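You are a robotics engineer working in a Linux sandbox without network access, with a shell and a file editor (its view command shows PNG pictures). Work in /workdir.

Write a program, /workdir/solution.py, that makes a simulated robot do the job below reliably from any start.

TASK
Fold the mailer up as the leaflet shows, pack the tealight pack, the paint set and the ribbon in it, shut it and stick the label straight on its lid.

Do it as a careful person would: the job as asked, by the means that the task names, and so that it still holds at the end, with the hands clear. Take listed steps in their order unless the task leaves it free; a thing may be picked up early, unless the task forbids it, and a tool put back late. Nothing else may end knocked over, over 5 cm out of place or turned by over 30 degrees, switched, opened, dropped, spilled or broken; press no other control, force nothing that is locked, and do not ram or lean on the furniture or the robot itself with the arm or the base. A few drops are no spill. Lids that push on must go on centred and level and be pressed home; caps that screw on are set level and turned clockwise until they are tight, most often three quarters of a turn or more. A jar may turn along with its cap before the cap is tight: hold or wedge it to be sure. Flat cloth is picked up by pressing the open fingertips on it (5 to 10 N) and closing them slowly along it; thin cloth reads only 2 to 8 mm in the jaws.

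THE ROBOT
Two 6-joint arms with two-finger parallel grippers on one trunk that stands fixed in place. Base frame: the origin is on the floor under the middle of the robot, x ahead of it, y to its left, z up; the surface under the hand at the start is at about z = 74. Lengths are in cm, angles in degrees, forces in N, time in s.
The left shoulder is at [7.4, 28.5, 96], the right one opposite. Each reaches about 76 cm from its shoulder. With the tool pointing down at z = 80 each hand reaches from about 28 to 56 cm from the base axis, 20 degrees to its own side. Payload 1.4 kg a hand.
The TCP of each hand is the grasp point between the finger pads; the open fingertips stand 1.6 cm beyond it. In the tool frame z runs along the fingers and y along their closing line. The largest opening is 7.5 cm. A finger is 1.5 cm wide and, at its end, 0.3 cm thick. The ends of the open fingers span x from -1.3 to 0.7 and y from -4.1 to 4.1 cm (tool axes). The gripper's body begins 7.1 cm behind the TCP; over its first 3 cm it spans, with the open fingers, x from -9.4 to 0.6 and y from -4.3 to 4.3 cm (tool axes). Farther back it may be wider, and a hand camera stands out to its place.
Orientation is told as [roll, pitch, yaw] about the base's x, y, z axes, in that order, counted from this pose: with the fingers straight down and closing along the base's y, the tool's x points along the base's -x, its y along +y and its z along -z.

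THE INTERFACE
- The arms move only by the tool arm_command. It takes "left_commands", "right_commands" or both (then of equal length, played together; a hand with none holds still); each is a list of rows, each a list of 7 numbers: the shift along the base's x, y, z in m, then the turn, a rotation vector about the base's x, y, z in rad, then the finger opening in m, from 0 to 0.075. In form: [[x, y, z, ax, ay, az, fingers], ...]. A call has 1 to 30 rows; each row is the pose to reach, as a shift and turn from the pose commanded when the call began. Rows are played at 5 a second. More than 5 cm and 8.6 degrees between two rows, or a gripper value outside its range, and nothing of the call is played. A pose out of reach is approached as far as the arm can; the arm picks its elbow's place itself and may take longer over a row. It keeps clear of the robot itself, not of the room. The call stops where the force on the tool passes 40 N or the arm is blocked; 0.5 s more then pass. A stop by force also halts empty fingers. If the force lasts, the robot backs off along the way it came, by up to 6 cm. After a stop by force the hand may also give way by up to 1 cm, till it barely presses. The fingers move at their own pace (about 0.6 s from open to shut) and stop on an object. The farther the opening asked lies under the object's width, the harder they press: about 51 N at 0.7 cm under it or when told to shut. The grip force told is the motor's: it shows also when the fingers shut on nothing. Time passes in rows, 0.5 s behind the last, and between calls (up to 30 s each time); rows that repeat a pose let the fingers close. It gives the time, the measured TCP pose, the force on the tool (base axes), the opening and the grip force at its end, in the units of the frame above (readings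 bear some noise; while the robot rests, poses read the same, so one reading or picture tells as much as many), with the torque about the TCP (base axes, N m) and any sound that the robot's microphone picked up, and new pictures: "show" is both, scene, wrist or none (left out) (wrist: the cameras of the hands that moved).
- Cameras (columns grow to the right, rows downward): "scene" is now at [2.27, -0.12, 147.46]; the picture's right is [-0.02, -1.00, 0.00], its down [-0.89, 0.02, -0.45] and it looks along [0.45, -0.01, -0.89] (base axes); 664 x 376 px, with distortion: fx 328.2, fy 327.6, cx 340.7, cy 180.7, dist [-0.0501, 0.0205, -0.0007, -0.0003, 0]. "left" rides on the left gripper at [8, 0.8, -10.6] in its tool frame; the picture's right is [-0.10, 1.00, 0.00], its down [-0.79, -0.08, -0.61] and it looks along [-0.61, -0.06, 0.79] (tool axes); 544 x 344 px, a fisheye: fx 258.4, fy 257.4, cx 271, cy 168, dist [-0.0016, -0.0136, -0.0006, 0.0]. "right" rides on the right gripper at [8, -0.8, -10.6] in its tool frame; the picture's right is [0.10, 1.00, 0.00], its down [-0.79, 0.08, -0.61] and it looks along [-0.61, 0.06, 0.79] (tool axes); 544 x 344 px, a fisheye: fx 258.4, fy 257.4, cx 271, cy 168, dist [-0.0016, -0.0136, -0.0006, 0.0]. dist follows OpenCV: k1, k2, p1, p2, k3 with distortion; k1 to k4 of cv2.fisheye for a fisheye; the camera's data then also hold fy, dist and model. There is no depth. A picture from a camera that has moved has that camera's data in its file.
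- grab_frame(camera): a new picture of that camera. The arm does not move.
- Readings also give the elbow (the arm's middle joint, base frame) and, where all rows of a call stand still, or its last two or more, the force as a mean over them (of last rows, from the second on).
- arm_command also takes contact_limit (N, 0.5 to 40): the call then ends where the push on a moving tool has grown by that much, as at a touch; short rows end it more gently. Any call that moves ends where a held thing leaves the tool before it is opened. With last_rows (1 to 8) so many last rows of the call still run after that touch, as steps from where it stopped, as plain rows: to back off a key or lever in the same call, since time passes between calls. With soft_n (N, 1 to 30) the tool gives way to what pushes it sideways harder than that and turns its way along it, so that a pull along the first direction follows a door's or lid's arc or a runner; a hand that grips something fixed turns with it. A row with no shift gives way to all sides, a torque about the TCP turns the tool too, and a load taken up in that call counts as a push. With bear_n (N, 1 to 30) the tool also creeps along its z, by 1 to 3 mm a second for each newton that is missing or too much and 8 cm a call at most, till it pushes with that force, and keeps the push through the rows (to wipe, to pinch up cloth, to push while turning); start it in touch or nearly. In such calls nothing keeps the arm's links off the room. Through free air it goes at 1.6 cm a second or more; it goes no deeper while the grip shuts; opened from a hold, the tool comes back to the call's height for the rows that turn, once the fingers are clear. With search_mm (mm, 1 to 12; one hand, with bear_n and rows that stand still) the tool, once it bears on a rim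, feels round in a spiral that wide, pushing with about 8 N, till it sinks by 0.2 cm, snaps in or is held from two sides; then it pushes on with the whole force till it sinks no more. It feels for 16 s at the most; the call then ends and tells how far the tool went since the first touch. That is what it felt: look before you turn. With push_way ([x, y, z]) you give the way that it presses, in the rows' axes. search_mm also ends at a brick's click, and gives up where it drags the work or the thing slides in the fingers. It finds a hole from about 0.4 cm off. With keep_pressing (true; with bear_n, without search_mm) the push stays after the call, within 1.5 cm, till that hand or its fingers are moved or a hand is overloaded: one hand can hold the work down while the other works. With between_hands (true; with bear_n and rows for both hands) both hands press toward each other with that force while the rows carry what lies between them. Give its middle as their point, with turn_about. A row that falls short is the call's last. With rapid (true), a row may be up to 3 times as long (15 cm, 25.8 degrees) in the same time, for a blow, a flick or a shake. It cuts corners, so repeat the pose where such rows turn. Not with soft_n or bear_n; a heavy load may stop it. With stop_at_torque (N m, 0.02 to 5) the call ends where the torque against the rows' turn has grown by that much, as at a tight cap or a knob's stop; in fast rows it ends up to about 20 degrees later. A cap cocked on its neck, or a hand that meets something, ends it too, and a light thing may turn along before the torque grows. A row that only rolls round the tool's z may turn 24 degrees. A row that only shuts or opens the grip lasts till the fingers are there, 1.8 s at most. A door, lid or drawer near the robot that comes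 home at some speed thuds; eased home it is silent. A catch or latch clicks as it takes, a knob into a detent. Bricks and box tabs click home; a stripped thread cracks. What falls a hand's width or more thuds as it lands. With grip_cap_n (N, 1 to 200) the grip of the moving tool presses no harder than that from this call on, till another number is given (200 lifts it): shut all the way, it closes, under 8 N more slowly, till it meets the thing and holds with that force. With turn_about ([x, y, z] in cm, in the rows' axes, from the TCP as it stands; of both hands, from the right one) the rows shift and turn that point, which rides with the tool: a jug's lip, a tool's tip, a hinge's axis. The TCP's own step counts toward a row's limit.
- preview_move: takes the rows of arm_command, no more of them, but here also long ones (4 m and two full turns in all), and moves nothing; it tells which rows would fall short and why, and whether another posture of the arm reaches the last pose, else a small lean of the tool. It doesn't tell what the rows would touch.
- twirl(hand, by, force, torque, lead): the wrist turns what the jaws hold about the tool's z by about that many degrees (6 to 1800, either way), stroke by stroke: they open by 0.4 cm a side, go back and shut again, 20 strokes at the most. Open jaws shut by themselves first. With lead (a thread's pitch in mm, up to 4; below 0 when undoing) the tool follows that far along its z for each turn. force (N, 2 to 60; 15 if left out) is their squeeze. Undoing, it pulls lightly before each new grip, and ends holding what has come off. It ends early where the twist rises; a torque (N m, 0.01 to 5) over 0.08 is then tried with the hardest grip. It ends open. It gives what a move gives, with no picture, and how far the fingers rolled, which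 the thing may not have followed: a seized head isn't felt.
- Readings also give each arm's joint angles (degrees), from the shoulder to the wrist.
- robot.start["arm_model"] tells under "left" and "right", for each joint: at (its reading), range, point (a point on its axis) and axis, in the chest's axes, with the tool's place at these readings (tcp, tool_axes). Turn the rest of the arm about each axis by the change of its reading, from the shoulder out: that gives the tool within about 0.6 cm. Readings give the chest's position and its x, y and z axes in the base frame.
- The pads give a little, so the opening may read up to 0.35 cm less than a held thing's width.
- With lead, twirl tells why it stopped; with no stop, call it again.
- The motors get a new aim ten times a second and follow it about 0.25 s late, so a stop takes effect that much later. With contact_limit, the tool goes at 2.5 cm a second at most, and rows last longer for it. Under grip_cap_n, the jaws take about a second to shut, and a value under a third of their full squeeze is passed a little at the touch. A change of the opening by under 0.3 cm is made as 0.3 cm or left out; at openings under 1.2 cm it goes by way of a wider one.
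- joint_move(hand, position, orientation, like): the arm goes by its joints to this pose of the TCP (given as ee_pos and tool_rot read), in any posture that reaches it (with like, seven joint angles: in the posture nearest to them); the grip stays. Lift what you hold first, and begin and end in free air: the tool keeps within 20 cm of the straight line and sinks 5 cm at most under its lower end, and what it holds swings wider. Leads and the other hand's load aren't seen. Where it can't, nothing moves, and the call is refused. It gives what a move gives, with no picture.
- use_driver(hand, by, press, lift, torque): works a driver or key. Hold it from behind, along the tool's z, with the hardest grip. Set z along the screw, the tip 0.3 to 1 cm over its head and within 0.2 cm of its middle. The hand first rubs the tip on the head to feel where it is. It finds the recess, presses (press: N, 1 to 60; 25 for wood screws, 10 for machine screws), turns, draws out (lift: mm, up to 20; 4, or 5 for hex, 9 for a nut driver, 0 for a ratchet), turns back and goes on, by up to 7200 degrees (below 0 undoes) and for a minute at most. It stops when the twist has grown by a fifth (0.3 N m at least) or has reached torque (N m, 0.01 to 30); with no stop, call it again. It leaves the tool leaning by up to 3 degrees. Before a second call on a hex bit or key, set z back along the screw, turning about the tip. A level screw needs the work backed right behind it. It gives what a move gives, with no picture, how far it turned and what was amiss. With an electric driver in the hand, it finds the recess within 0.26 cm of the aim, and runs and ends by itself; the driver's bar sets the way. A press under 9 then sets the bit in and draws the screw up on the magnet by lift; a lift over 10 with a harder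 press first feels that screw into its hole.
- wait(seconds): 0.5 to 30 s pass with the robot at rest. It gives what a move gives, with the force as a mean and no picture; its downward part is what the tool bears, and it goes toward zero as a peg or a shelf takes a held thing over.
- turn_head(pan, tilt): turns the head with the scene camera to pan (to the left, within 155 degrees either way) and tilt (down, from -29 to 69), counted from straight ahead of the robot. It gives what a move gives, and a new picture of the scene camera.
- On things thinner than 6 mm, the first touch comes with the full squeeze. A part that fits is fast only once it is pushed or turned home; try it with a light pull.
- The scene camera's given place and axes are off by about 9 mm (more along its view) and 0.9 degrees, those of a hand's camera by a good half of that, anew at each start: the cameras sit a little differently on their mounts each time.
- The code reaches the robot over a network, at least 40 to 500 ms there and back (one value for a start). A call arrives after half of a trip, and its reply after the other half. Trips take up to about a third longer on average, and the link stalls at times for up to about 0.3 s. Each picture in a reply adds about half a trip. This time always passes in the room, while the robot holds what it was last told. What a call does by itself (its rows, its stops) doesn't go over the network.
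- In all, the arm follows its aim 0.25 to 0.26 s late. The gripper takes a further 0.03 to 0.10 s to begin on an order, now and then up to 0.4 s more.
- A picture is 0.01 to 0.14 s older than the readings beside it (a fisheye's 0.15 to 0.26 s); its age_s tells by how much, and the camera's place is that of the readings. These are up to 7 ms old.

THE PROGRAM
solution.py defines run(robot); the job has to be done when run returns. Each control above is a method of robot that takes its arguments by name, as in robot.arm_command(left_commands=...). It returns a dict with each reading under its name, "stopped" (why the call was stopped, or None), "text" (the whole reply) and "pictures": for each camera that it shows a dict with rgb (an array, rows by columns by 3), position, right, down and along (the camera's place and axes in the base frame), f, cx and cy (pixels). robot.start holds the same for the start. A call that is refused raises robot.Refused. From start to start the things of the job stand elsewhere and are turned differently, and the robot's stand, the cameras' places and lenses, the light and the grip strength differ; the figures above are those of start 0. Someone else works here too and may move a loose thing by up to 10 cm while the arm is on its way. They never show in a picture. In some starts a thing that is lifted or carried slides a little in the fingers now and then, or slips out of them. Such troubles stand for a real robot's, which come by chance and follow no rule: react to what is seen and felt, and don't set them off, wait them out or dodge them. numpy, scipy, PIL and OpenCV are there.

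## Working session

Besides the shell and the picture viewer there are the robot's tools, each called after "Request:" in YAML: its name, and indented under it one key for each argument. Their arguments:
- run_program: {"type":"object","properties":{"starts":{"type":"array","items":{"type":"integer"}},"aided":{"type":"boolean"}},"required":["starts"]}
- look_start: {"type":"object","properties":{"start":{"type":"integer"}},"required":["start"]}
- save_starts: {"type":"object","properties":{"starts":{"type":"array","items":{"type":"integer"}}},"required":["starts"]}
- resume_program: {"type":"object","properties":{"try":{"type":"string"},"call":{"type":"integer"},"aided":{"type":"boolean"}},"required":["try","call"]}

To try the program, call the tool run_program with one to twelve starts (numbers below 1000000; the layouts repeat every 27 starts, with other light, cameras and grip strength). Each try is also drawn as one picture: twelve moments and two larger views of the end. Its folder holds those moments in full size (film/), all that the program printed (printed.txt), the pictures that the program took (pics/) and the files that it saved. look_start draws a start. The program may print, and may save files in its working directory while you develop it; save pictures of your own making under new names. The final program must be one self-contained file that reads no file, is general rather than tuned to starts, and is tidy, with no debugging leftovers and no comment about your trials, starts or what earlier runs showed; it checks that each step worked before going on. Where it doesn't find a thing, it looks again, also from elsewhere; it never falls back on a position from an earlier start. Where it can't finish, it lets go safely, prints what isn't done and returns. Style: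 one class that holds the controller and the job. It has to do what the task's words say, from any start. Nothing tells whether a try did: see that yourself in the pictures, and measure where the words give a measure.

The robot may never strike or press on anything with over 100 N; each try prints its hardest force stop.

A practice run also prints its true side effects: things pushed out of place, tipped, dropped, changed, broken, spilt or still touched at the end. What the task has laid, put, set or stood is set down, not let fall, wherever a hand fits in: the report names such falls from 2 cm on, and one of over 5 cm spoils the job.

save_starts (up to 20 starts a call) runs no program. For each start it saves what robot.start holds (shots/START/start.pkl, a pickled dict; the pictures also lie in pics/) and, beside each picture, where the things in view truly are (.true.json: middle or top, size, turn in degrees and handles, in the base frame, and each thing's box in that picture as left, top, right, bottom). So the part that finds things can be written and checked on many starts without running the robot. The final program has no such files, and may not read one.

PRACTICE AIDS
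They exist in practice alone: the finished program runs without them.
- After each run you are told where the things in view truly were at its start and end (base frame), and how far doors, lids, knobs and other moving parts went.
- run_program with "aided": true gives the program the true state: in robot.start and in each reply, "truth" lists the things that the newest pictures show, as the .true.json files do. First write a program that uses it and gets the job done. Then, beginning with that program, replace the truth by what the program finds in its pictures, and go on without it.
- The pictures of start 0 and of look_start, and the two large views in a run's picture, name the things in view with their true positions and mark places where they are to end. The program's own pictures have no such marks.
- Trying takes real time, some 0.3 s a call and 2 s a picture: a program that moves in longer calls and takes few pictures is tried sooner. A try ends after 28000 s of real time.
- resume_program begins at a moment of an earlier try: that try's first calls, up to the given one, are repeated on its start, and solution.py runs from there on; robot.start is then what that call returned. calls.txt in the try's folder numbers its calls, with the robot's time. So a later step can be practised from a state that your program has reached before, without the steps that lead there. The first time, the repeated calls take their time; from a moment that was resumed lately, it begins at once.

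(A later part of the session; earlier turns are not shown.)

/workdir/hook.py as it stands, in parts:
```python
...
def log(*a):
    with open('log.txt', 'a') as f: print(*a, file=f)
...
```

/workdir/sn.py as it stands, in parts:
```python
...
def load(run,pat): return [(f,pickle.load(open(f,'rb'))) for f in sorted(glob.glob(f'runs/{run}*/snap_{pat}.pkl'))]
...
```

Request:
run_program:
  starts: [5,0]
  aided: true

```text
start 5: the program ran to its end; ended at 287 s after 122 calls; force stops 0; side effects: parcel front is still touched; picture: runs/072_start5/film.png
truly, at the start (base frame, cm): mailer middle [42.6, -3.6, 74.1], turned -86.0 degrees; tealight pack middle [42.2, -40.5, 75.9], turned -73.0 degrees; mailer inside top [43.0, -3.6, 74.3], turned -86.0 degrees; paint set middle [50.9, -38.3, 75.9], turned -80.0 degrees; ribbon middle [59.6, -36.1, 75.8], turned -76.0 degrees; label middle [54.5, 31.0, 81.5], turned -90.0 degrees; mailer left front ear middle [33.0, 7.7, 74.1], turned to -0.0 degrees (shut 90.0, open 0.0); mailer front wall middle [33.8, -4.3, 74.1], turned to -0.0 degrees (shut 90.0, open 0.0); mailer left outer wall middle [41.6, 9.4, 74.1], turned to -0.0 degrees (shut 90.0, open 0.0); mailer left wall top middle [41.3, 12.8, 74.1], turned to 0.0 degrees (shut 90.0, open 0.0); mailer left inner wall middle [41.0, 16.3, 74.1], turned to 0.0 degrees (shut 90.0, open 0.0); mailer left back ear middle [50.3, 9.0, 74.1], turned to 0.0 degrees (shut 90.0, open 0.0); mailer right front ear middle [34.9, -16.2, 74.1], turned to -0.0 degrees (shut 90.0, open 0.0); mailer back wall middle [51.4, -2.9, 74.1], turned to -0.0 degrees (shut 90.0, open 0.0); mailer right outer wall middle [43.6, -16.6, 74.1], turned to -0.0 degrees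 (shut 90.0, open 0.0); mailer right wall top middle [43.8, -20.0, 74.1], turned to 0.0 degrees (shut 90.0, open 0.0)
truly, at the end (base frame, cm): mailer middle [40.6, -2.0, 74.2], turned -88.0 degrees; tealight pack middle [42.2, -40.5, 75.9], turned -73.0 degrees; mailer inside top [41.0, -2.0, 74.3], turned -88.0 degrees; paint set middle [50.9, -38.3, 75.9], turned -80.0 degrees; ribbon middle [59.6, -36.1, 75.8], turned -76.0 degrees; label middle [54.5, 31.0, 81.5], turned -90.0 degrees; mailer left front ear middle [34.6, 9.8, 77.2], turned to -0.3 degrees (shut 90.0, open 0.0); mailer front wall middle [35.0, -2.2, 77.3], turned to 91.5 degrees (shut 90.0, open 0.0); mailer left outer wall middle [40.1, 11.0, 74.2], turned to 0.3 degrees (shut 90.0, open 0.0); mailer right wall top middle [41.1, -18.5, 74.3], turned to 0.8 degrees (shut 90.0, open 0.0); mailer right front ear middle [37.8, -11.5, 77.1], turned to 93.3 degrees (shut 90.0, open 0.0); mailer right inner wall middle [41.2, -21.9, 74.5], turned to 0.7 degrees (shut 90.0, open 0.0); mailer left wall top middle [40.0, 14.4, 74.2], turned to 1.2 degrees (shut 90.0, open 0.0); mailer right back ear middle [45.6, -11.6, 77.9], turned to 84.4 degrees (shut 90.0, open 0.0); mailer right outer wall middle [41.0, -15.0, 74.2], turned to 1.2 degrees (shut 90.0, open 0.0); mailer left back ear middle [47.1, 10.2, 76.8], turned to -1.1 degrees (shut 90.0, open 0.0)
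truly, parts that move: mailer left front ear turns from 90 (shut) to 0 (open) degrees: -0 at the start, -0.3 to 0.3 on the way, -0.3 at the end; mailer front wall turns from 90 (shut) to 0 (open) degrees: -0 at the start, -0 to 119.5 on the way, 91.5 at the end; mailer left outer wall turns from 90 (shut) to 0 (open) degrees: -0 at the start, -0 to 2.6 on the way, 0.3 at the end; mailer left wall top turns from 90 (shut) to 0 (open) degrees: 0 at the start, 0 to 13 on the way, 1.2 at the end; mailer left inner wall turns from 90 (shut) to 0 (open) degrees: 0 at the start, 0 to 7.4 on the way, 1.3 at the end; mailer left back ear turns from 90 (shut) to 0 (open) degrees: 0 at the start, -1.2 to 0.2 on the way, -1.1 at the end; mailer right front ear turns from 90 (shut) to 0 (open) degrees: -0 at the start, -0 to 170.2 on the way, 93.3 at the end; mailer back wall turns from 90 (shut) to 0 (open) degrees: -0 at the start, -0.3 to 141.6 on the way, 64.5 at the end

start 0: the program ran to its end; ended at 163 s after 76 calls; force stops 0; side effects: none; picture: runs/072_start0/film.png
truly, at the start (base frame, cm): mailer middle [35.5, 4.3, 74.1], turned -86.0 degrees; tealight pack middle [34.2, -44.4, 75.9], turned -28.0 degrees; mailer inside top [35.9, 4.3, 74.3], turned -86.0 degrees; paint set middle [38.8, -36.7, 75.9], turned -35.0 degrees; ribbon middle [43.3, -28.9, 75.8], turned -31.0 degrees; label middle [44.5, 41.0, 81.5], turned -90.0 degrees; mailer front wall middle [26.8, 3.7, 74.1], turned to 0.0 degrees (shut 90.0, open 0.0); mailer left front ear middle [26.1, 15.7, 74.1], turned to -0.0 degrees (shut 90.0, open 0.0); mailer right front ear middle [27.7, -8.3, 74.1], turned to -0.0 degrees (shut 90.0, open 0.0); mailer right inner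 wall middle [36.8, -15.6, 74.1], turned to 0.0 degrees (shut 90.0, open 0.0); mailer right wall top middle [36.6, -12.2, 74.1], turned to 0.0 degrees (shut 90.0, open 0.0); mailer left outer wall middle [34.6, 17.2, 74.1], turned to -0.0 degrees (shut 90.0, open 0.0); mailer right outer wall middle [36.4, -8.7, 74.1], turned to -0.0 degrees (shut 90.0, open 0.0); mailer back wall middle [44.3, 4.9, 74.1], turned to -0.0 degrees (shut 90.0, open 0.0); mailer left wall top middle [34.4, 20.7, 74.1], turned to 0.0 degrees (shut 90.0, open 0.0); project board middle [38.8, -36.7, 74.4], turned -31.0 degrees
truly, at the end (base frame, cm): mailer middle [37.7, 3.8, 74.1], turned -87.0 degrees; tealight pack middle [34.2, -44.4, 75.9], turned -28.0 degrees; mailer inside top [38.1, 3.8, 74.3], turned -87.0 degrees; paint set middle [38.8, -36.7, 75.9], turned -35.0 degrees; ribbon middle [43.3, -28.9, 75.8], turned -31.0 degrees; label middle [44.5, 41.0, 81.5], turned -90.0 degrees; mailer left inner wall middle [36.8, 23.6, 74.2], turned to -0.0 degrees (shut 90.0, open 0.0); mailer left wall top middle [36.9, 20.2, 74.2], turned to -0.0 degrees (shut 90.0, open 0.0); label feeder middle [49.5, 41.0, 77.7], turned -90.0 degrees; mailer left outer wall middle [37.1, 16.7, 74.2], turned to 0.0 degrees (shut 90.0, open 0.0); project board middle [38.8, -36.7, 74.4], turned -31.0 degrees; mailer left front ear middle [28.5, 15.3, 74.2], turned to 0.0 degrees (shut 90.0, open 0.0); mailer left back ear middle [45.8, 16.2, 74.2], turned to 0.0 degrees (shut 90.0, open 0.0); mailer left lid wing middle [54.7, 15.6, 74.2], turned to 0.0 degrees (shut 90.0, open 0.0); mailer front wall middle [29.0, 3.3, 74.2], turned to 0.0 degrees (shut 90.0, open 0.0); mailer right inner wall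 middle [38.7, -16.1, 74.2], turned to -0.0 degrees (shut 90.0, open 0.0)
truly, parts that move: mailer front wall turns from 90 (shut) to 0 (open) degrees: 0 at the start, 0 to 0 on the way, 0 at the end; mailer left front ear turns from 90 (shut) to 0 (open) degrees: -0 at the start, -0 to -0 on the way, 0 at the end; mailer right front ear turns from 90 (shut) to 0 (open) degrees: -0 at the start, -0 to -0 on the way, 0 at the end; mailer right inner wall turns from 90 (shut) to 0 (open) degrees: 0 at the start, 0 to 0 on the way, -0 at the end; mailer right wall top turns from 90 (shut) to 0 (open) degrees: 0 at the start, 0 to 0 on the way, -0 at the end; mailer left outer wall turns from 90 (shut) to 0 (open) degrees: -0 at the start, -0 to -0 on the way, 0 at the end; mailer right outer wall turns from 90 (shut) to 0 (open) degrees: -0 at the start, -0 to -0 on the way, 0 at the end; mailer back wall turns from 90 (shut) to 0 (open) degrees: -0 at the start, -0 to -0 on the way, -0 at the end
```

```bash
cd /workdir; ls runs | tail -4; cat > lg.sh <<'E'
#!/bin/sh
# lg.sh RUNDIR [from-call] : log from a call on
awk -v n=${2:-40} '/^\[/{c=substr($1,2)+0} c>=n{print}' runs/$1*/log.txt | cut -c1-${3:-190}
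E
chmod +x lg.sh; ./lg.sh 072_start5 39; echo ------; ./lg.sh 072_start0 39
```

```text
071_start41
071_start49
072_start0
072_start5
[39] choose_place:662   | d[0.0,0.0,0] L[-8.4,46.2,22.0]F[0,0,-1]g7.5 R[-15.2,-37.4,21.9]F[-1,0,-1]g7.5 
[41] slide_blank:791   | d[0.0,0.0,0] L[-0.0,-0.9,8.3]F[-1,1,0]g7.5 
    fit 2 moved [ 0.   -0.01 -0.06] err [ 0.   -0.01 -0.06] {} 193 0
[43] slide_blank:792   | d[-0.0,0.0,0] L[-0.8,0.0,0.5]F[-3,1,10]g7.5 
[44] slide_blank:795   | d[-0.8,1.0,-2] L[-1.9,1.9,0.5]F[1,-2,3]g7.5 
[45] slide_blank:797   | d[-0.9,1.1,-2] L[-2.0,2.1,8.4]F[0,0,-1]g7.5 
    fit 2 moved [ 1.12 -1.41  3.03] err [ 0.02 -0.07  0.11] {} 206 0
[47] slide_blank:800   | d[-0.0,0.1,-0] L[-3.1,28.0,17.0]F[1,0,1]g0.0 
[48] slide_blank:791   | d[-0.0,0.1,-0] L[0.0,-0.4,8.6]F[-1,1,0]g7.5 
    fit 2 moved [ 0.    0.   -0.01] err [ 0.02 -0.06  0.11] {} 214 0
[50] slide_blank:792   | d[-0.0,0.1,-0] L[-0.5,0.2,0.4]F[-3,0,10]g7.5 
[51] slide_blank:795   | d[-0.2,0.4,-1] L[-0.8,0.9,0.5]F[2,-2,4]g7.5 
[52] slide_blank:797   | d[-0.3,0.4,-1] L[-1.0,1.0,8.5]F[0,0,0]g7.5 
    fit 2 moved [ 0.79 -1.07  2.26] err [-0.   -0.03 -0.08] {} 225 0
[54] slide_blank:800   | d[0.0,0.0,0] L[-3.1,28.0,17.2]F[1,0,0]g0.0 
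[55] slide_blank:791   | d[0.0,0.0,0] L[-0.2,-0.4,8.7]F[0,1,0]g7.5 
    fit 2 moved [-0.    0.    0.03] err [-0.01 -0.03 -0.06] {} 224 0
[57] slide_blank:792   | d[0.0,0.0,0] L[-0.6,0.1,0.5]F[-2,1,9]g7.5 
[58] slide_blank:795   | d[-0.1,0.1,-1] L[-0.7,0.5,0.5]F[2,-1,4]g7.5 
[59] slide_blank:797   | d[-0.1,0.1,-1] L[-0.8,0.6,8.5]F[-1,0,-1]g7.5 
    fit 2 moved [ 0.67 -0.95  1.97] err [-0.02 -0.01  0.2 ] {} 228 1
[61] slide_blank:800   | d[0.0,0.0,-0] L[-3.2,27.8,17.0]F[1,-1,1]g0.0 
== front call 61 t=128 cpu=10 [40.67 -1.95  1.97] 
[62] fold_front:891   | d[0.0,0.0,-0] R[-3.1,-28.0,16.8]F[1,0,0]g0.0 
[63] lift_front_edge:836   | d[0.0,0.0,-0] L[-8.5,3.3,7.6]F[0,-1,0]g7.4 
    fit 2 moved [ 0.02  0.01 -0.  ] err [-0.   -0.    0.19] {'front': 0} 226 0
[65] lift_front_edge:837   | d[0.0,0.0,-0] L[-8.8,3.6,1.8]F[0,0,0]g7.4 
[66] lift_front_edge:838   | d[0.0,0.0,-0] L[-8.6,3.3,1.8]F[-1,1,1]g7.4 
[67] lift_front_edge:838   | d[0.0,0.0,-0] L[-8.5,3.4,2.0]F[0,-1,0]g7.4 
[68] lift_front_edge:838   | d[0.0,0.0,-0] L[-8.6,3.3,2.0]F[0,1,1]g7.4 
[69] lift_front_edge:839   | d[0.0,0.0,-0] L[-9.6,3.9,-0.1]F[-1,0,21]g7.4 
[70] lift_front_edge:840   | d[-0.1,0.0,-0] L[-9.4,4.0,-0.1]F[0,0,21]g6.5 
[72] lift_front_edge:841  F=8 | d[-0.2,0.1,-0] L[-5.7,4.0,0.2]F[2,0,15]g0.0 
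[73] lift_front_edge:843   | d[-0.2,0.1,-0] L[-8.4,3.9,2.8]F[-1,0,10]g7.4 
[74] lift_front_edge:844   | d[-0.2,0.1,-0] L[-7.6,3.3,7.6]F[1,-1,-1]g7.5 
    fit 2 moved [-0.15  0.11  0.02] err [0.05 0.01 0.21] {'front': 8} 223 1
[76] lift_front_edge:836   | d[-0.0,-0.0,-0] L[-8.7,3.4,7.3]F[1,-1,0]g7.5 
    fit 2 moved [ 0.01 -0.01 -0.03] err [0.06 0.   0.18] {'front': 7} 222 0
[78] lift_front_edge:837   | d[-0.1,-0.0,-0] L[-8.7,3.5,2.0]F[0,1,1]g7.5 
[79] lift_front_edge:838   | d[-0.1,-0.0,-0] L[-8.9,3.6,1.6]F[-1,0,-1]g7.5 
[80] lift_front_edge:838   | d[-0.1,-0.0,-0] L[-8.7,3.5,1.8]F[0,0,-1]g7.5 
[81] lift_front_edge:839   | d[-0.1,-0.0,-0] L[-9.4,3.9,-0.1]F[-1,-1,19]g7.5 
[82] lift_front_edge:840   | d[-0.1,-0.0,-0] L[-9.3,3.8,-0.2]F[1,0,20]g6.8 
[84] lift_front_edge:841  F=49 | d[0.1,0.1,-0] L[-7.4,3.8,2.0]F[-4,0,19]g5.8 
[85] lift_front_edge:843  F=24 | d[0.1,0.1,-0] L[-8.0,3.7,2.7]F[-1,-1,10]g7.4 
[86] lift_front_edge:844   | d[0.1,0.1,-0] L[-7.5,3.2,7.5]F[0,0,0]g7.5 
    fit 2 moved [ 0.14  0.02 -0.1 ] err [ 0.   -0.08  0.08] {'front': 24} 198 0
[88] bend_front:854   | d[-0.0,0.1,-0] L[-8.5,4.0,2.2]F[0,0,0]g5.0 
[89] bend_front:856  F=43 | d[0.3,-0.2,0] L[-8.1,4.0,2.5]F[0,0,3]g0.3 
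[90] bend_front:859  F=120 | d[0.1,-0.1,0] L[-3.8,4.2,3.0]F[-1,0,6]g0.3 
[91] bend_front:860  F=62 | d[0.1,-0.1,0] L[-7.3,4.0,3.2]F[-1,1,5]g0.3 
[92] bend_front:862   | d[0.1,-0.1,0] L[-7.3,3.9,3.2]F[-1,1,1]g3.5 
[93] bend_front:863   | d[0.1,-0.1,0] L[-10.8,3.6,10.2]F[1,-1,-1]g3.5 
    fit 2 moved [ 0.08 -0.17  0.51] err [-0.02 -0.04  0.02] {'front': 63} 218 0
[95] hold_front:869   | d[0.0,0.0,-0] L[-11.4,5.6,12.2]F[0,-1,0]g3.2 
    fit 2 moved [ 0.   -0.01  0.  ] err [-0.01 -0.05  0.02] {} 218 0
[97] hold_front:872   | d[0.0,0.0,-0] L[-8.9,6.0,6.6]F[0,0,1]g3.2 
[98] hold_front:874   | d[0.0,-0.1,-0] L[-7.0,6.0,2.9]F[-1,0,0]g0.2 
[99] hold_front:878  F=89 | d[-0.1,-0.1,-0] L[-5.8,6.1,3.0]F[0,0,9]g0.2 
== rfe call 99 t=224 cpu=11 [40.78 -1.99  2.37] F=89
[100] fold_front_ear:944   | d[-0.1,-0.1,-0] R[-7.8,-16.1,11.4]F[1,1,0]g0.0 
    fit 2 moved [-0.05 -0.09  0.  ] err [ 0.04 -0.03  0.02] {} 210 0
[102] fold_front_ear:945  rfe=170 | d[-0.2,0.0,-2] R[-4.9,-7.0,3.0]F[4,-2,0]g0.0 
[103] fold_front_ear:946  rfe=93 | d[-0.2,0.0,-1] R[-2.7,-15.4,11.2]F[0,1,-2]g0.0 
== back call 103 t=236 cpu=11 [40.74 -2.08  2.37] rfe=93 F=90
    fit 2 moved [-0.29 -0.01 -1.3 ] err [-0.05 -0.04 -0.13] {} 220 0
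[105] fold_back:919  F=81 lo=3 lt=13 li=7 | d[0.4,1.8,3] tilt23 L[-5.9,8.3,6.8]F[-1,1,5]g0.2 R[12.0,-18.2,8.4]F[-1,2,0]g0.0 
[106] fold_back:920   | d[0.4,1.8,3] tilt23 R[14.1,-6.9,4.7]F[0,0,0]g0.0 
[107] fold_back:921  rbe=35 rw=12 F=92 B=22 ro=28 lt=1 rt=6 | d[1.1,0.6,4] tilt4 L[-5.3,6.3,3.1]F[-2,3,11]g0.2 R[13.6,-7.6,3.9]F[2,-2,-6]g0.0 
[108] fold_back:923  rbe=14 rw=-12 ro=1 rt=-1 B=94 | d[0.3,0.3,0] tilt3 L[-5.7,6.3,3.1]F[-2,4,15]g0.2 R[6.2,-8.5,6.8]F[7,-5,-5]g0.0 
[109] fold_back:924  rbe=-2 B=137 F=56 rw=-34 lo=0 | d[-0.9,0.0,-1] L[-8.3,6.2,2.5]F[-8,2,18]g0.2 R[2.1,-5.4,3.6]F[7,0,4]g0.0 
[110] fold_back:927  rbe=-8 B=140 L=-3 | d[-0.9,0.0,-1] R[1.8,-5.5,3.0]F[6,0,9]g0.0 
[111] fold_back:927  rbe=-13 B=142 L=-5 | d[-0.9,0.0,-1] R[2.9,-6.1,1.9]F[6,-1,10]g0.0 
[112] fold_back:930   | d[-0.9,0.0,-1] R[2.9,-6.1,1.9]F[7,-1,11]g0.0 
[113] fold_back:931  F=91 rw=-25 rbe=-2 B=81 li=1 | d[-0.6,0.1,1] R[10.0,-16.4,11.5]F[1,0,-1]g0.0 L[-6.2,6.2,3.1]F[-1,-2,11]g0.2 
    fit 2 moved [-0.47  0.04  1.01] err [ 0.08 -0.1   0.31] {'back': 81} 187 27
== rbe call 114 t=264 cpu=12 [39.97 -2.04  2.08] rfe=93 B=81 L=-5 F=91 rw=-25
[115] fold_back_ear:965  rt=1 | d[-0.1,0.1,-0] R[5.6,-22.9,10.3]F[2,0,0]g0.0 
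    fit 2 moved [0.01 0.03 0.04] err [ 0.09 -0.07  0.35] {'back': 81} 188 27
[117] fold_back_ear:966  rbe=79 | d[-0.1,0.1,-0] R[1.7,-10.7,2.5]F[1,-1,0]g0.0 
[119] fold_back_ear:967  rbe=39 | d[-0.1,0.2,-0] R[5.7,-13.6,3.5]F[-1,0,1]g0.0 
[120] fold_back_ear:968  rbe=154 B=64 L=0 | d[0.0,0.2,-0] R[5.4,-5.6,4.0]F[-2,-2,1]g0.0 
[121] fold_back_ear:969  rbe=84 | d[0.0,0.2,-0] R[-0.4,-16.0,10.1]F[1,1,-1]g0.0 
FAILED .py", line 359, in work
    self.move(frame=self.box_for, **({hand: path} if hand else {}), **more)
    ~~~~~~~~~^^^^^^^^^^^^^^^^^^^^^^^^^^^^^^^^^^^^^^^^^^^^^^^^^^^^^^^^^^^^^^
  File "solution.py", line 258, in move
    self.add_rows(rows, {hand: self.placed(goal, frame(hand)) if frame else goal
    ~~~~~~~~~~~~~^^^^^^^^^^^^^^^^^^^^^^^^^^^^^^^^^^^^^^^^^^^^^^^^^^^^^^^^^^^^^^^
                         for hand, goal in goals.items()}, step)
                         ^^^^^^^^^^^^^^^^^^^^^^^^^^^^^^^^^^^^^^^
  File "solution.py", line 270, in add_rows
    needed, joints = self.leg(arm, goal, step)
                     ~~~~~~~~^^^^^^^^^^^^^^^^^
  File "solution.py", line 244, in leg
    last = straight(1)
  File "solution.py", line 241, in straight
    raise RuntimeError(f"the {arm.hand} hand can't reach {np.round(tip + part * shift)}")
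RuntimeError: the right hand can't reach [ 51. -22.  86.]

------
[39] choose_place:662   | d[0.0,0.0,0] L[-2.2,37.6,22.0]F[2,-1,0]g7.5 R[-9.0,-45.9,21.8]F[-1,-1,-1]g7.5 
[41] slide_blank:791   | d[0.0,0.0,0] L[-0.1,-0.7,8.7]F[0,0,2]g7.5 
    fit 2 moved [ 0.01  0.02 -0.06] err [ 0.01  0.02 -0.06] {} 215 2
[43] slide_blank:792   | d[-0.0,-0.0,0] L[-0.7,0.1,0.5]F[-2,1,12]g7.5 
[44] slide_blank:795   | d[1.2,-0.3,-1] L[0.9,0.0,0.6]F[-4,1,11]g7.5 
[45] slide_blank:797   | d[1.3,-0.4,-1] L[2.5,-0.9,8.6]F[-1,0,0]g7.5 
    fit 2 moved [-1.5  -0.23  4.1 ] err [-0.01  0.09  0.  ] {} 240 1
[47] slide_blank:800   | d[0.0,-0.1,-0] L[-3.1,28.1,17.0]F[0,0,0]g0.0 
[48] slide_blank:791   | d[0.0,-0.1,-0] L[-0.2,-0.5,8.8]F[-2,1,-1]g7.5 
    fit 2 moved [ 0.   -0.01 -0.04] err [-0.01  0.08 -0.04] {} 232 1
[50] slide_blank:792   | d[0.0,-0.1,0] L[-0.6,0.2,0.4]F[-2,2,15]g7.4 
[51] slide_blank:795   | d[0.4,-0.2,-1] L[0.1,0.5,0.6]F[-4,2,12]g7.4 
[52] slide_blank:797   | d[0.4,-0.2,-1] L[1.4,-0.4,8.5]F[0,0,-1]g7.5 
    fit 2 moved [-1.07 -0.32  3.78] err [0.02 0.11 0.25] {} 240 0
[54] slide_blank:800   | d[-0.0,-0.1,-0] L[-3.2,28.1,17.0]F[0,0,0]g0.0 
[55] slide_blank:791   | d[-0.0,-0.1,-0] L[-0.1,-0.4,8.3]F[0,0,1]g7.5 
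    fit 2 moved [ 0.   -0.02  0.  ] err [0.03 0.09 0.25] {} 231 1
[57] slide_blank:792   | d[-0.0,-0.1,-0] L[-0.6,0.0,0.5]F[-3,1,11]g7.5 
[58] slide_blank:795   | d[0.2,-0.1,-0] L[-0.2,0.4,0.5]F[-4,2,10]g7.5 
[59] slide_blank:797   | d[0.3,-0.1,-0] L[1.1,-0.3,8.5]F[0,-1,-1]g7.5 
    fit 2 moved [-0.79 -0.37  3.72] err [-0.    0.06  0.19] {} 238 0
[61] slide_blank:800   | d[0.0,-0.1,-0] L[-3.0,28.2,16.9]F[0,0,0]g0.0 
[62] slide_blank:791   | d[0.0,-0.1,-0] L[-0.1,-0.4,8.5]F[-1,1,-1]g7.5 
    fit 2 moved [ 0.   -0.01 -0.05] err [0.   0.05 0.13] {} 232 0
[64] slide_blank:792   | d[-0.0,-0.0,-0] L[-0.5,0.1,0.4]F[-1,2,11]g7.4 
[65] slide_blank:795   | d[0.1,-0.0,-0] L[-0.3,0.5,0.5]F[-4,1,10]g7.4 
[66] slide_blank:797   | d[0.1,-0.0,-0] L[0.7,-0.3,8.5]F[0,0,-1]g7.5 
    fit 2 moved [-0.66 -0.38  3.64] err [0.03 0.04 0.11] {} 240 3
[68] slide_blank:800   | d[-0.0,-0.0,-0] L[-2.8,28.1,17.1]F[2,0,1]g0.0 
[69] slide_blank:791   | d[-0.0,-0.0,-0] L[-0.2,-0.6,8.4]F[-2,2,0]g7.5 
    fit 2 moved [-0.01  0.   -0.07] err [0.02 0.05 0.04] {} 233 1
[71] slide_blank:792   | d[-0.0,-0.0,-0] L[-0.6,0.0,0.5]F[-1,2,11]g7.4 
[72] slide_blank:795   | d[0.1,-0.0,-0] L[-0.4,0.4,0.5]F[-2,1,8]g7.4 
[73] slide_blank:797   | d[0.1,-0.0,-0] L[0.6,-0.3,8.6]F[-1,0,0]g7.5 
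    fit 2 moved [-0.56 -0.38  3.53] err [0.03 0.05 0.01] {} 239 2
[75] slide_blank:800   | d[-0.0,-0.0,-0] L[-3.1,28.0,17.0]F[1,0,1]g0.0 
FAILED Traceback (most recent call last):
  File "solution.py", line 1419, in run
    step()
    ~~~~^^
  File "solution.py", line 801, in slide_blank
    raise RuntimeError("the blank didn't slide to its place")
RuntimeError: the blank didn't slide to its place
```

```bash
cd /workdir; grep -l "B=15[0-9]" runs/*/printed.txt | tail -5; f=$(grep -l "B=15[0-9]" runs/*/printed.txt | tail -1); grep -B8 -A8 "B=15[0-9]" $f | cut -c1-210 | head -36; python3 - <<'E'
import pickle
s=pickle.load(open('shots/5/start.pkl','rb')); print(s['arm_model']['right']['range'])
E
```

```text
runs/033_start5/printed.txt
[122] behind: B=79 F=89 lbe=-1 lfe=1 lo=1 lt=1 rbe=-3 rw=8 T=-1 | 41.5 -0.3 74.1 -92.0 0 | R[11.94,-6.93,7.8] F[0,0,1] g0.0
[123] 100: B=106 F=76 lfe=1 lw=1 lo=1 rbe=-3 rfe=92 rw=9 ro=3 | 41.3 -0.4 74.2 -93.0 1 | R[3.78,-6.4,8.54] F[3,0,0] g0.0
[125] 140: B=139 F=56 lfe=1 lw=1 L=-1 rbe=-7 rfe=92 rw=9 ro=5 | 41.3 -0.4 74.1 -93.0 0 | R[1.05,-5.23,4.2] F[3,-1,6] g0.0
[127] p150: B=144 F=55 lfe=1 lw=1 L=-8 rbe=-17 rfe=92 rw=9 ro=8 | 41.3 -0.4 74.1 -93.0 0 | R[0.6,-5.28,3.63] F[6,-3,12] g0.0
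[129] p158: B=148 F=55 lfe=1 lw=1 L=-12 rbe=-26 rfe=92 rw=9 ro=8 | 41.3 -0.4 74.1 -93.0 0 | R[0.26,-5.32,3.15] F[5,-2,17] g0.0
[131] p163: B=151 F=55 lfe=1 lw=1 L=-16 rbe=-35 rfe=92 rw=9 ro=8 | 41.3 -0.4 74.1 -93.0 0 | R[-0.04,-5.42,2.69] F[4,-3,24] g0.0
[133] p168: B=157 F=55 lfe=1 lw=1 L=-26 rbe=-56 rfe=92 rw=2 ro=8 | 41.3 -0.4 74.1 -93.0 0 | R[-0.26,-5.45,2.14] F[6,-3,26] g0.0
[134] back: B=92 F=90 lbe=-34 lfe=1 lt=1 L=-13 rbe=-34 rw=7 T=-1 | 41.4 -0.4 74.1 -93.0 0 | R[10.43,-6.87,8.26] F[-2,1,0] g0.0
[136] end: B=92 F=90 lbe=-34 lfe=1 lw=1 lt=1 rbe=-34 rw=7 | 41.4 -0.4 74.1 -93.0 0 | R[9.99,-16.41,11.85] F[-1,1,0] g0.0
CHECKPOINT B2 call 136 t 309.5





[[-148.0, 173.0], [-88.0, 118.0], [0.0, 0.0], [2.0, 175.0], [-88.0, 88.0], [2.0, 178.0], [-118.0, 118.0]]
```

```bash
cd /workdir; ls runs/072_start5/film; sed -n 104,116p runs/072_start5/calls.txt | cut -c1-160; grep -B12 "behind: B=79" runs/033_start5/printed.txt | cut -c1-200; grep -h "rw=\|rbe=" runs/03[0-2]_start5/printed.txt | cut -c1-220 | head -30
```

```text
00_0s.png
01_17s.png
02_54s.png
03_78s.png
04_98s.png
05_112s.png
06_125s.png
07_157s.png
08_191s.png
09_216s.png
10_264s.png
11_287s.png
104 235.8 s grab_frame
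105 241.3 s arm_command
106 243.3 s arm_command
107 246.2 s arm_command
108 248.8 s arm_command
109 251.4 s arm_command
110 253.5 s arm_command
111 255.3 s arm_command
112 258.8 s arm_command
113 263.9 s arm_command
114 264.2 s grab_frame
115 266.4 s arm_command
116 266.7 s grab_frame
[122] behind: B=79 F=89 lbe=-1 lfe=1 lo=1 lt=1 rbe=-3 rw=8 T=-1 | 41.5 -0.3 74.1 -92.0 0 | R[11.94,-6.93,7.8] F[0,0,1] g0.0
[122] before: F=89 lfe=1 lo=1 lt=1 rbe=-3 rfe=92 rw=8 ro=4 | 41.5 -0.3 74.1 -92.0 0 | R[9.3,-13.21,4.34] F[0,-3,1] g0.0
[124] ear60: F=89 lfe=1 lo=1 lt=1 rbe=25 rfe=92 rw=8 ro=2 | 41.5 -0.3 74.1 -91.0 0 | R[4.79,-13.07,4.48] F[0,-5,4] g0.0
[126] ear90: F=90 lfe=1 lt=1 rbe=77 rfe=92 rw=8 ro=6 | 41.7 0.3 74.1 -89.0 0 | R[2.82,-10.11,4.3] F[-2,-3,3] g0.0
[128] ear120: B=81 F=90 lfe=1 rbe=116 rfe=92 rw=8 ro=7 | 41.7 0.3 74.1 -89.0 0 | R[3.33,-7.28,3.65] F[-1,-2,0] g0.0
[130] ear150: B=69 F=90 lfe=1 L=-1 rbe=138 rfe=92 rw=8 ro=7 | 41.7 0.3 74.1 -89.0 0 | R[4.94,-5.98,3.72] F[-2,-1,0] g0.0
[132] ear: F=90 lbe=-1 lfe=1 lt=1 rbe=74 rfe=92 rw=8 | 41.7 0.3 74.1 -89.0 0 | R[0.68,-15.79,12.22] F[0,1,0] g0.0
[135] down: F=91 lbe=-1 lfe=1 lo=1 lt=1 rbe=74 rfe=92 ri=2 ro=21 rt=3 | 42.0 1.2 74.1 -89.0 0 | R[-0.66,-20.29,4.19] F[0,0,0] g0.0
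[137] r45_25: F=91 lbe=-1 lfe=1 lo=1 lt=1 rbe=74 rfe=92 ri=7 rw=8 ro=41 rt=8 | 42.0 1.2 74.2 -89.0 0 | R[-0.45,-16.84,8.56] F[1,0,-1] g0.0
[138] r70_40: F=91 lbe=-1 lfe=1 lo=1 lt=1 rbe=82 rfe=92 ri=6 rw=8 ro=72 rt=7 | 42.0 1.2 74.1 -89.0 0 | R[-0.53,-11.3,10.46] F[0,-2,-1] g0.0
[140] r88_55: F=91 lbe=-1 lfe=1 lo=1 lt=1 rbe=92 rfe=92 ri=13 rw=8 ro=90 rt=17 | 42.0 1.2 74.1 -89.0 0 | R[-0.49,-8.06,9.37] F[-1,-3,2] g2.0
[141] r90_80: F=91 lbe=-1 lfe=1 lo=1 lt=1 rbe=97 rfe=92 ri=14 rw=8 ro=90 rt=50 | 42.0 1.2 74.1 -89.0 0 | R[-0.31,-8.04,7.45] F[-1,0,2] g6.0
[142] r90_105: B=69 F=91 lfe=1 lo=1 lt=1 rbe=97 rfe=92 ri=35 rw=8 ro=89 rt=60 | 42.0 1.2 74.1 -89.0 0 | R[-0.31,-7.81,5.97] F[-1,0,4] g5.7
[144] r90_130: B=69 F=91 lfe=1 lo=1 lt=1 rbe=88 rfe=92 ri=75 rw=8 ro=88 rt=47 | 42.0 1.2 74.1 -89.0 0 | R[-0.1,-7.23,4.83] F[-2,0,4] g4.2
[145] r90_155: B=69 F=91 lfe=1 lo=1 lt=1 rbe=89 rfe=92 ri=102 rw=8 ro=89 rt=34 | 42.0 1.2 74.1 -89.0 0 | R[-0.1,-7.43,4.63] F[-3,-3,9] g2.8
[147] r90_180: B=69 F=91 lfe=1 lo=1 lt=1 rbe=89 rfe=92 ri=113 rw=8 ro=90 rt=30 | 42.0 1.2 74.1 -89.0 0 | R[-0.13,-7.6,4.51] F[-3,-3,11] g2.3
[149] open: B=69 F=91 lfe=1 lo=1 rbe=89 rfe=92 ri=101 rw=8 ro=89 rt=33 | 42.0 1.2 74.1 -89.0 0 | R[0.35,-7.26,4.06] F[-1,-1,3] g4.0
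[153] end: B=69 F=91 lbe=-1 lfe=1 lo=1 lt=1 rbe=74 rfe=92 ri=60 ro=50 rt=29 | 42.0 1.2 74.1 -89.0 0 | R[-4.13,-8.73,11.58] F[0,0,-2] g4.0
[134] behind: B=69 F=90 lfe=1 lt=1 L=-1 rbe=74 rw=8 ro=7 | 41.7 0.3 74.1 -89.0 0 | R[10.07,-7.58,5.04] F[0,0,0] g0.0
[136] push80: B=87 F=90 lfe=1 L=-1 rbe=74 rfe=92 rw=9 ro=7 | 41.7 0.3 74.2 -89.0 0 | R[6.52,-7.54,6.49] F[2,-1,0] g0.0
[138] free: B=79 F=90 lbe=-1 lfe=1 lt=1 L=-1 rbe=74 rw=9 ro=7 | 41.7 0.3 74.1 -89.0 0 | R[10.07,-7.41,5.87] F[-2,0,1] g0.0
[140] push92: B=91 F=91 lfe=1 L=-1 rbe=73 rfe=92 rw=9 ro=6 | 41.5 0.2 74.3 -90.0 1 | R[5.64,-7.44,6.85] F[3,-1,-1] g0.0
[142] free: B=79 F=90 lbe=-1 lfe=1 lt=1 L=-1 rbe=73 rw=9 ro=8 | 41.5 0.2 74.1 -90.0 0 | R[10.19,-7.35,5.76] F[-2,1,1] g0.0
[144] push100: B=92 F=92 lfe=1 rbe=73 rfe=92 rw=9 ro=2 | 41.4 0.1 74.4 -91.0 2 | R[5.06,-7.49,7.0] F[4,-1,0] g0.0
[146] free: B=79 F=90 lbe=-1 lfe=1 lt=1 rbe=73 rw=9 ro=8 | 41.4 0.1 74.1 -91.0 0 | R[10.28,-7.39,5.84] F[-2,0,0] g0.0
[148] wait: B=79 F=90 lbe=-1 lfe=1 lt=1 rbe=73 rw=9 ro=8 | 41.4 0.1 74.1 -91.0 0 | R[10.34,-7.43,5.85] F[-2,1,1] g0.0
```

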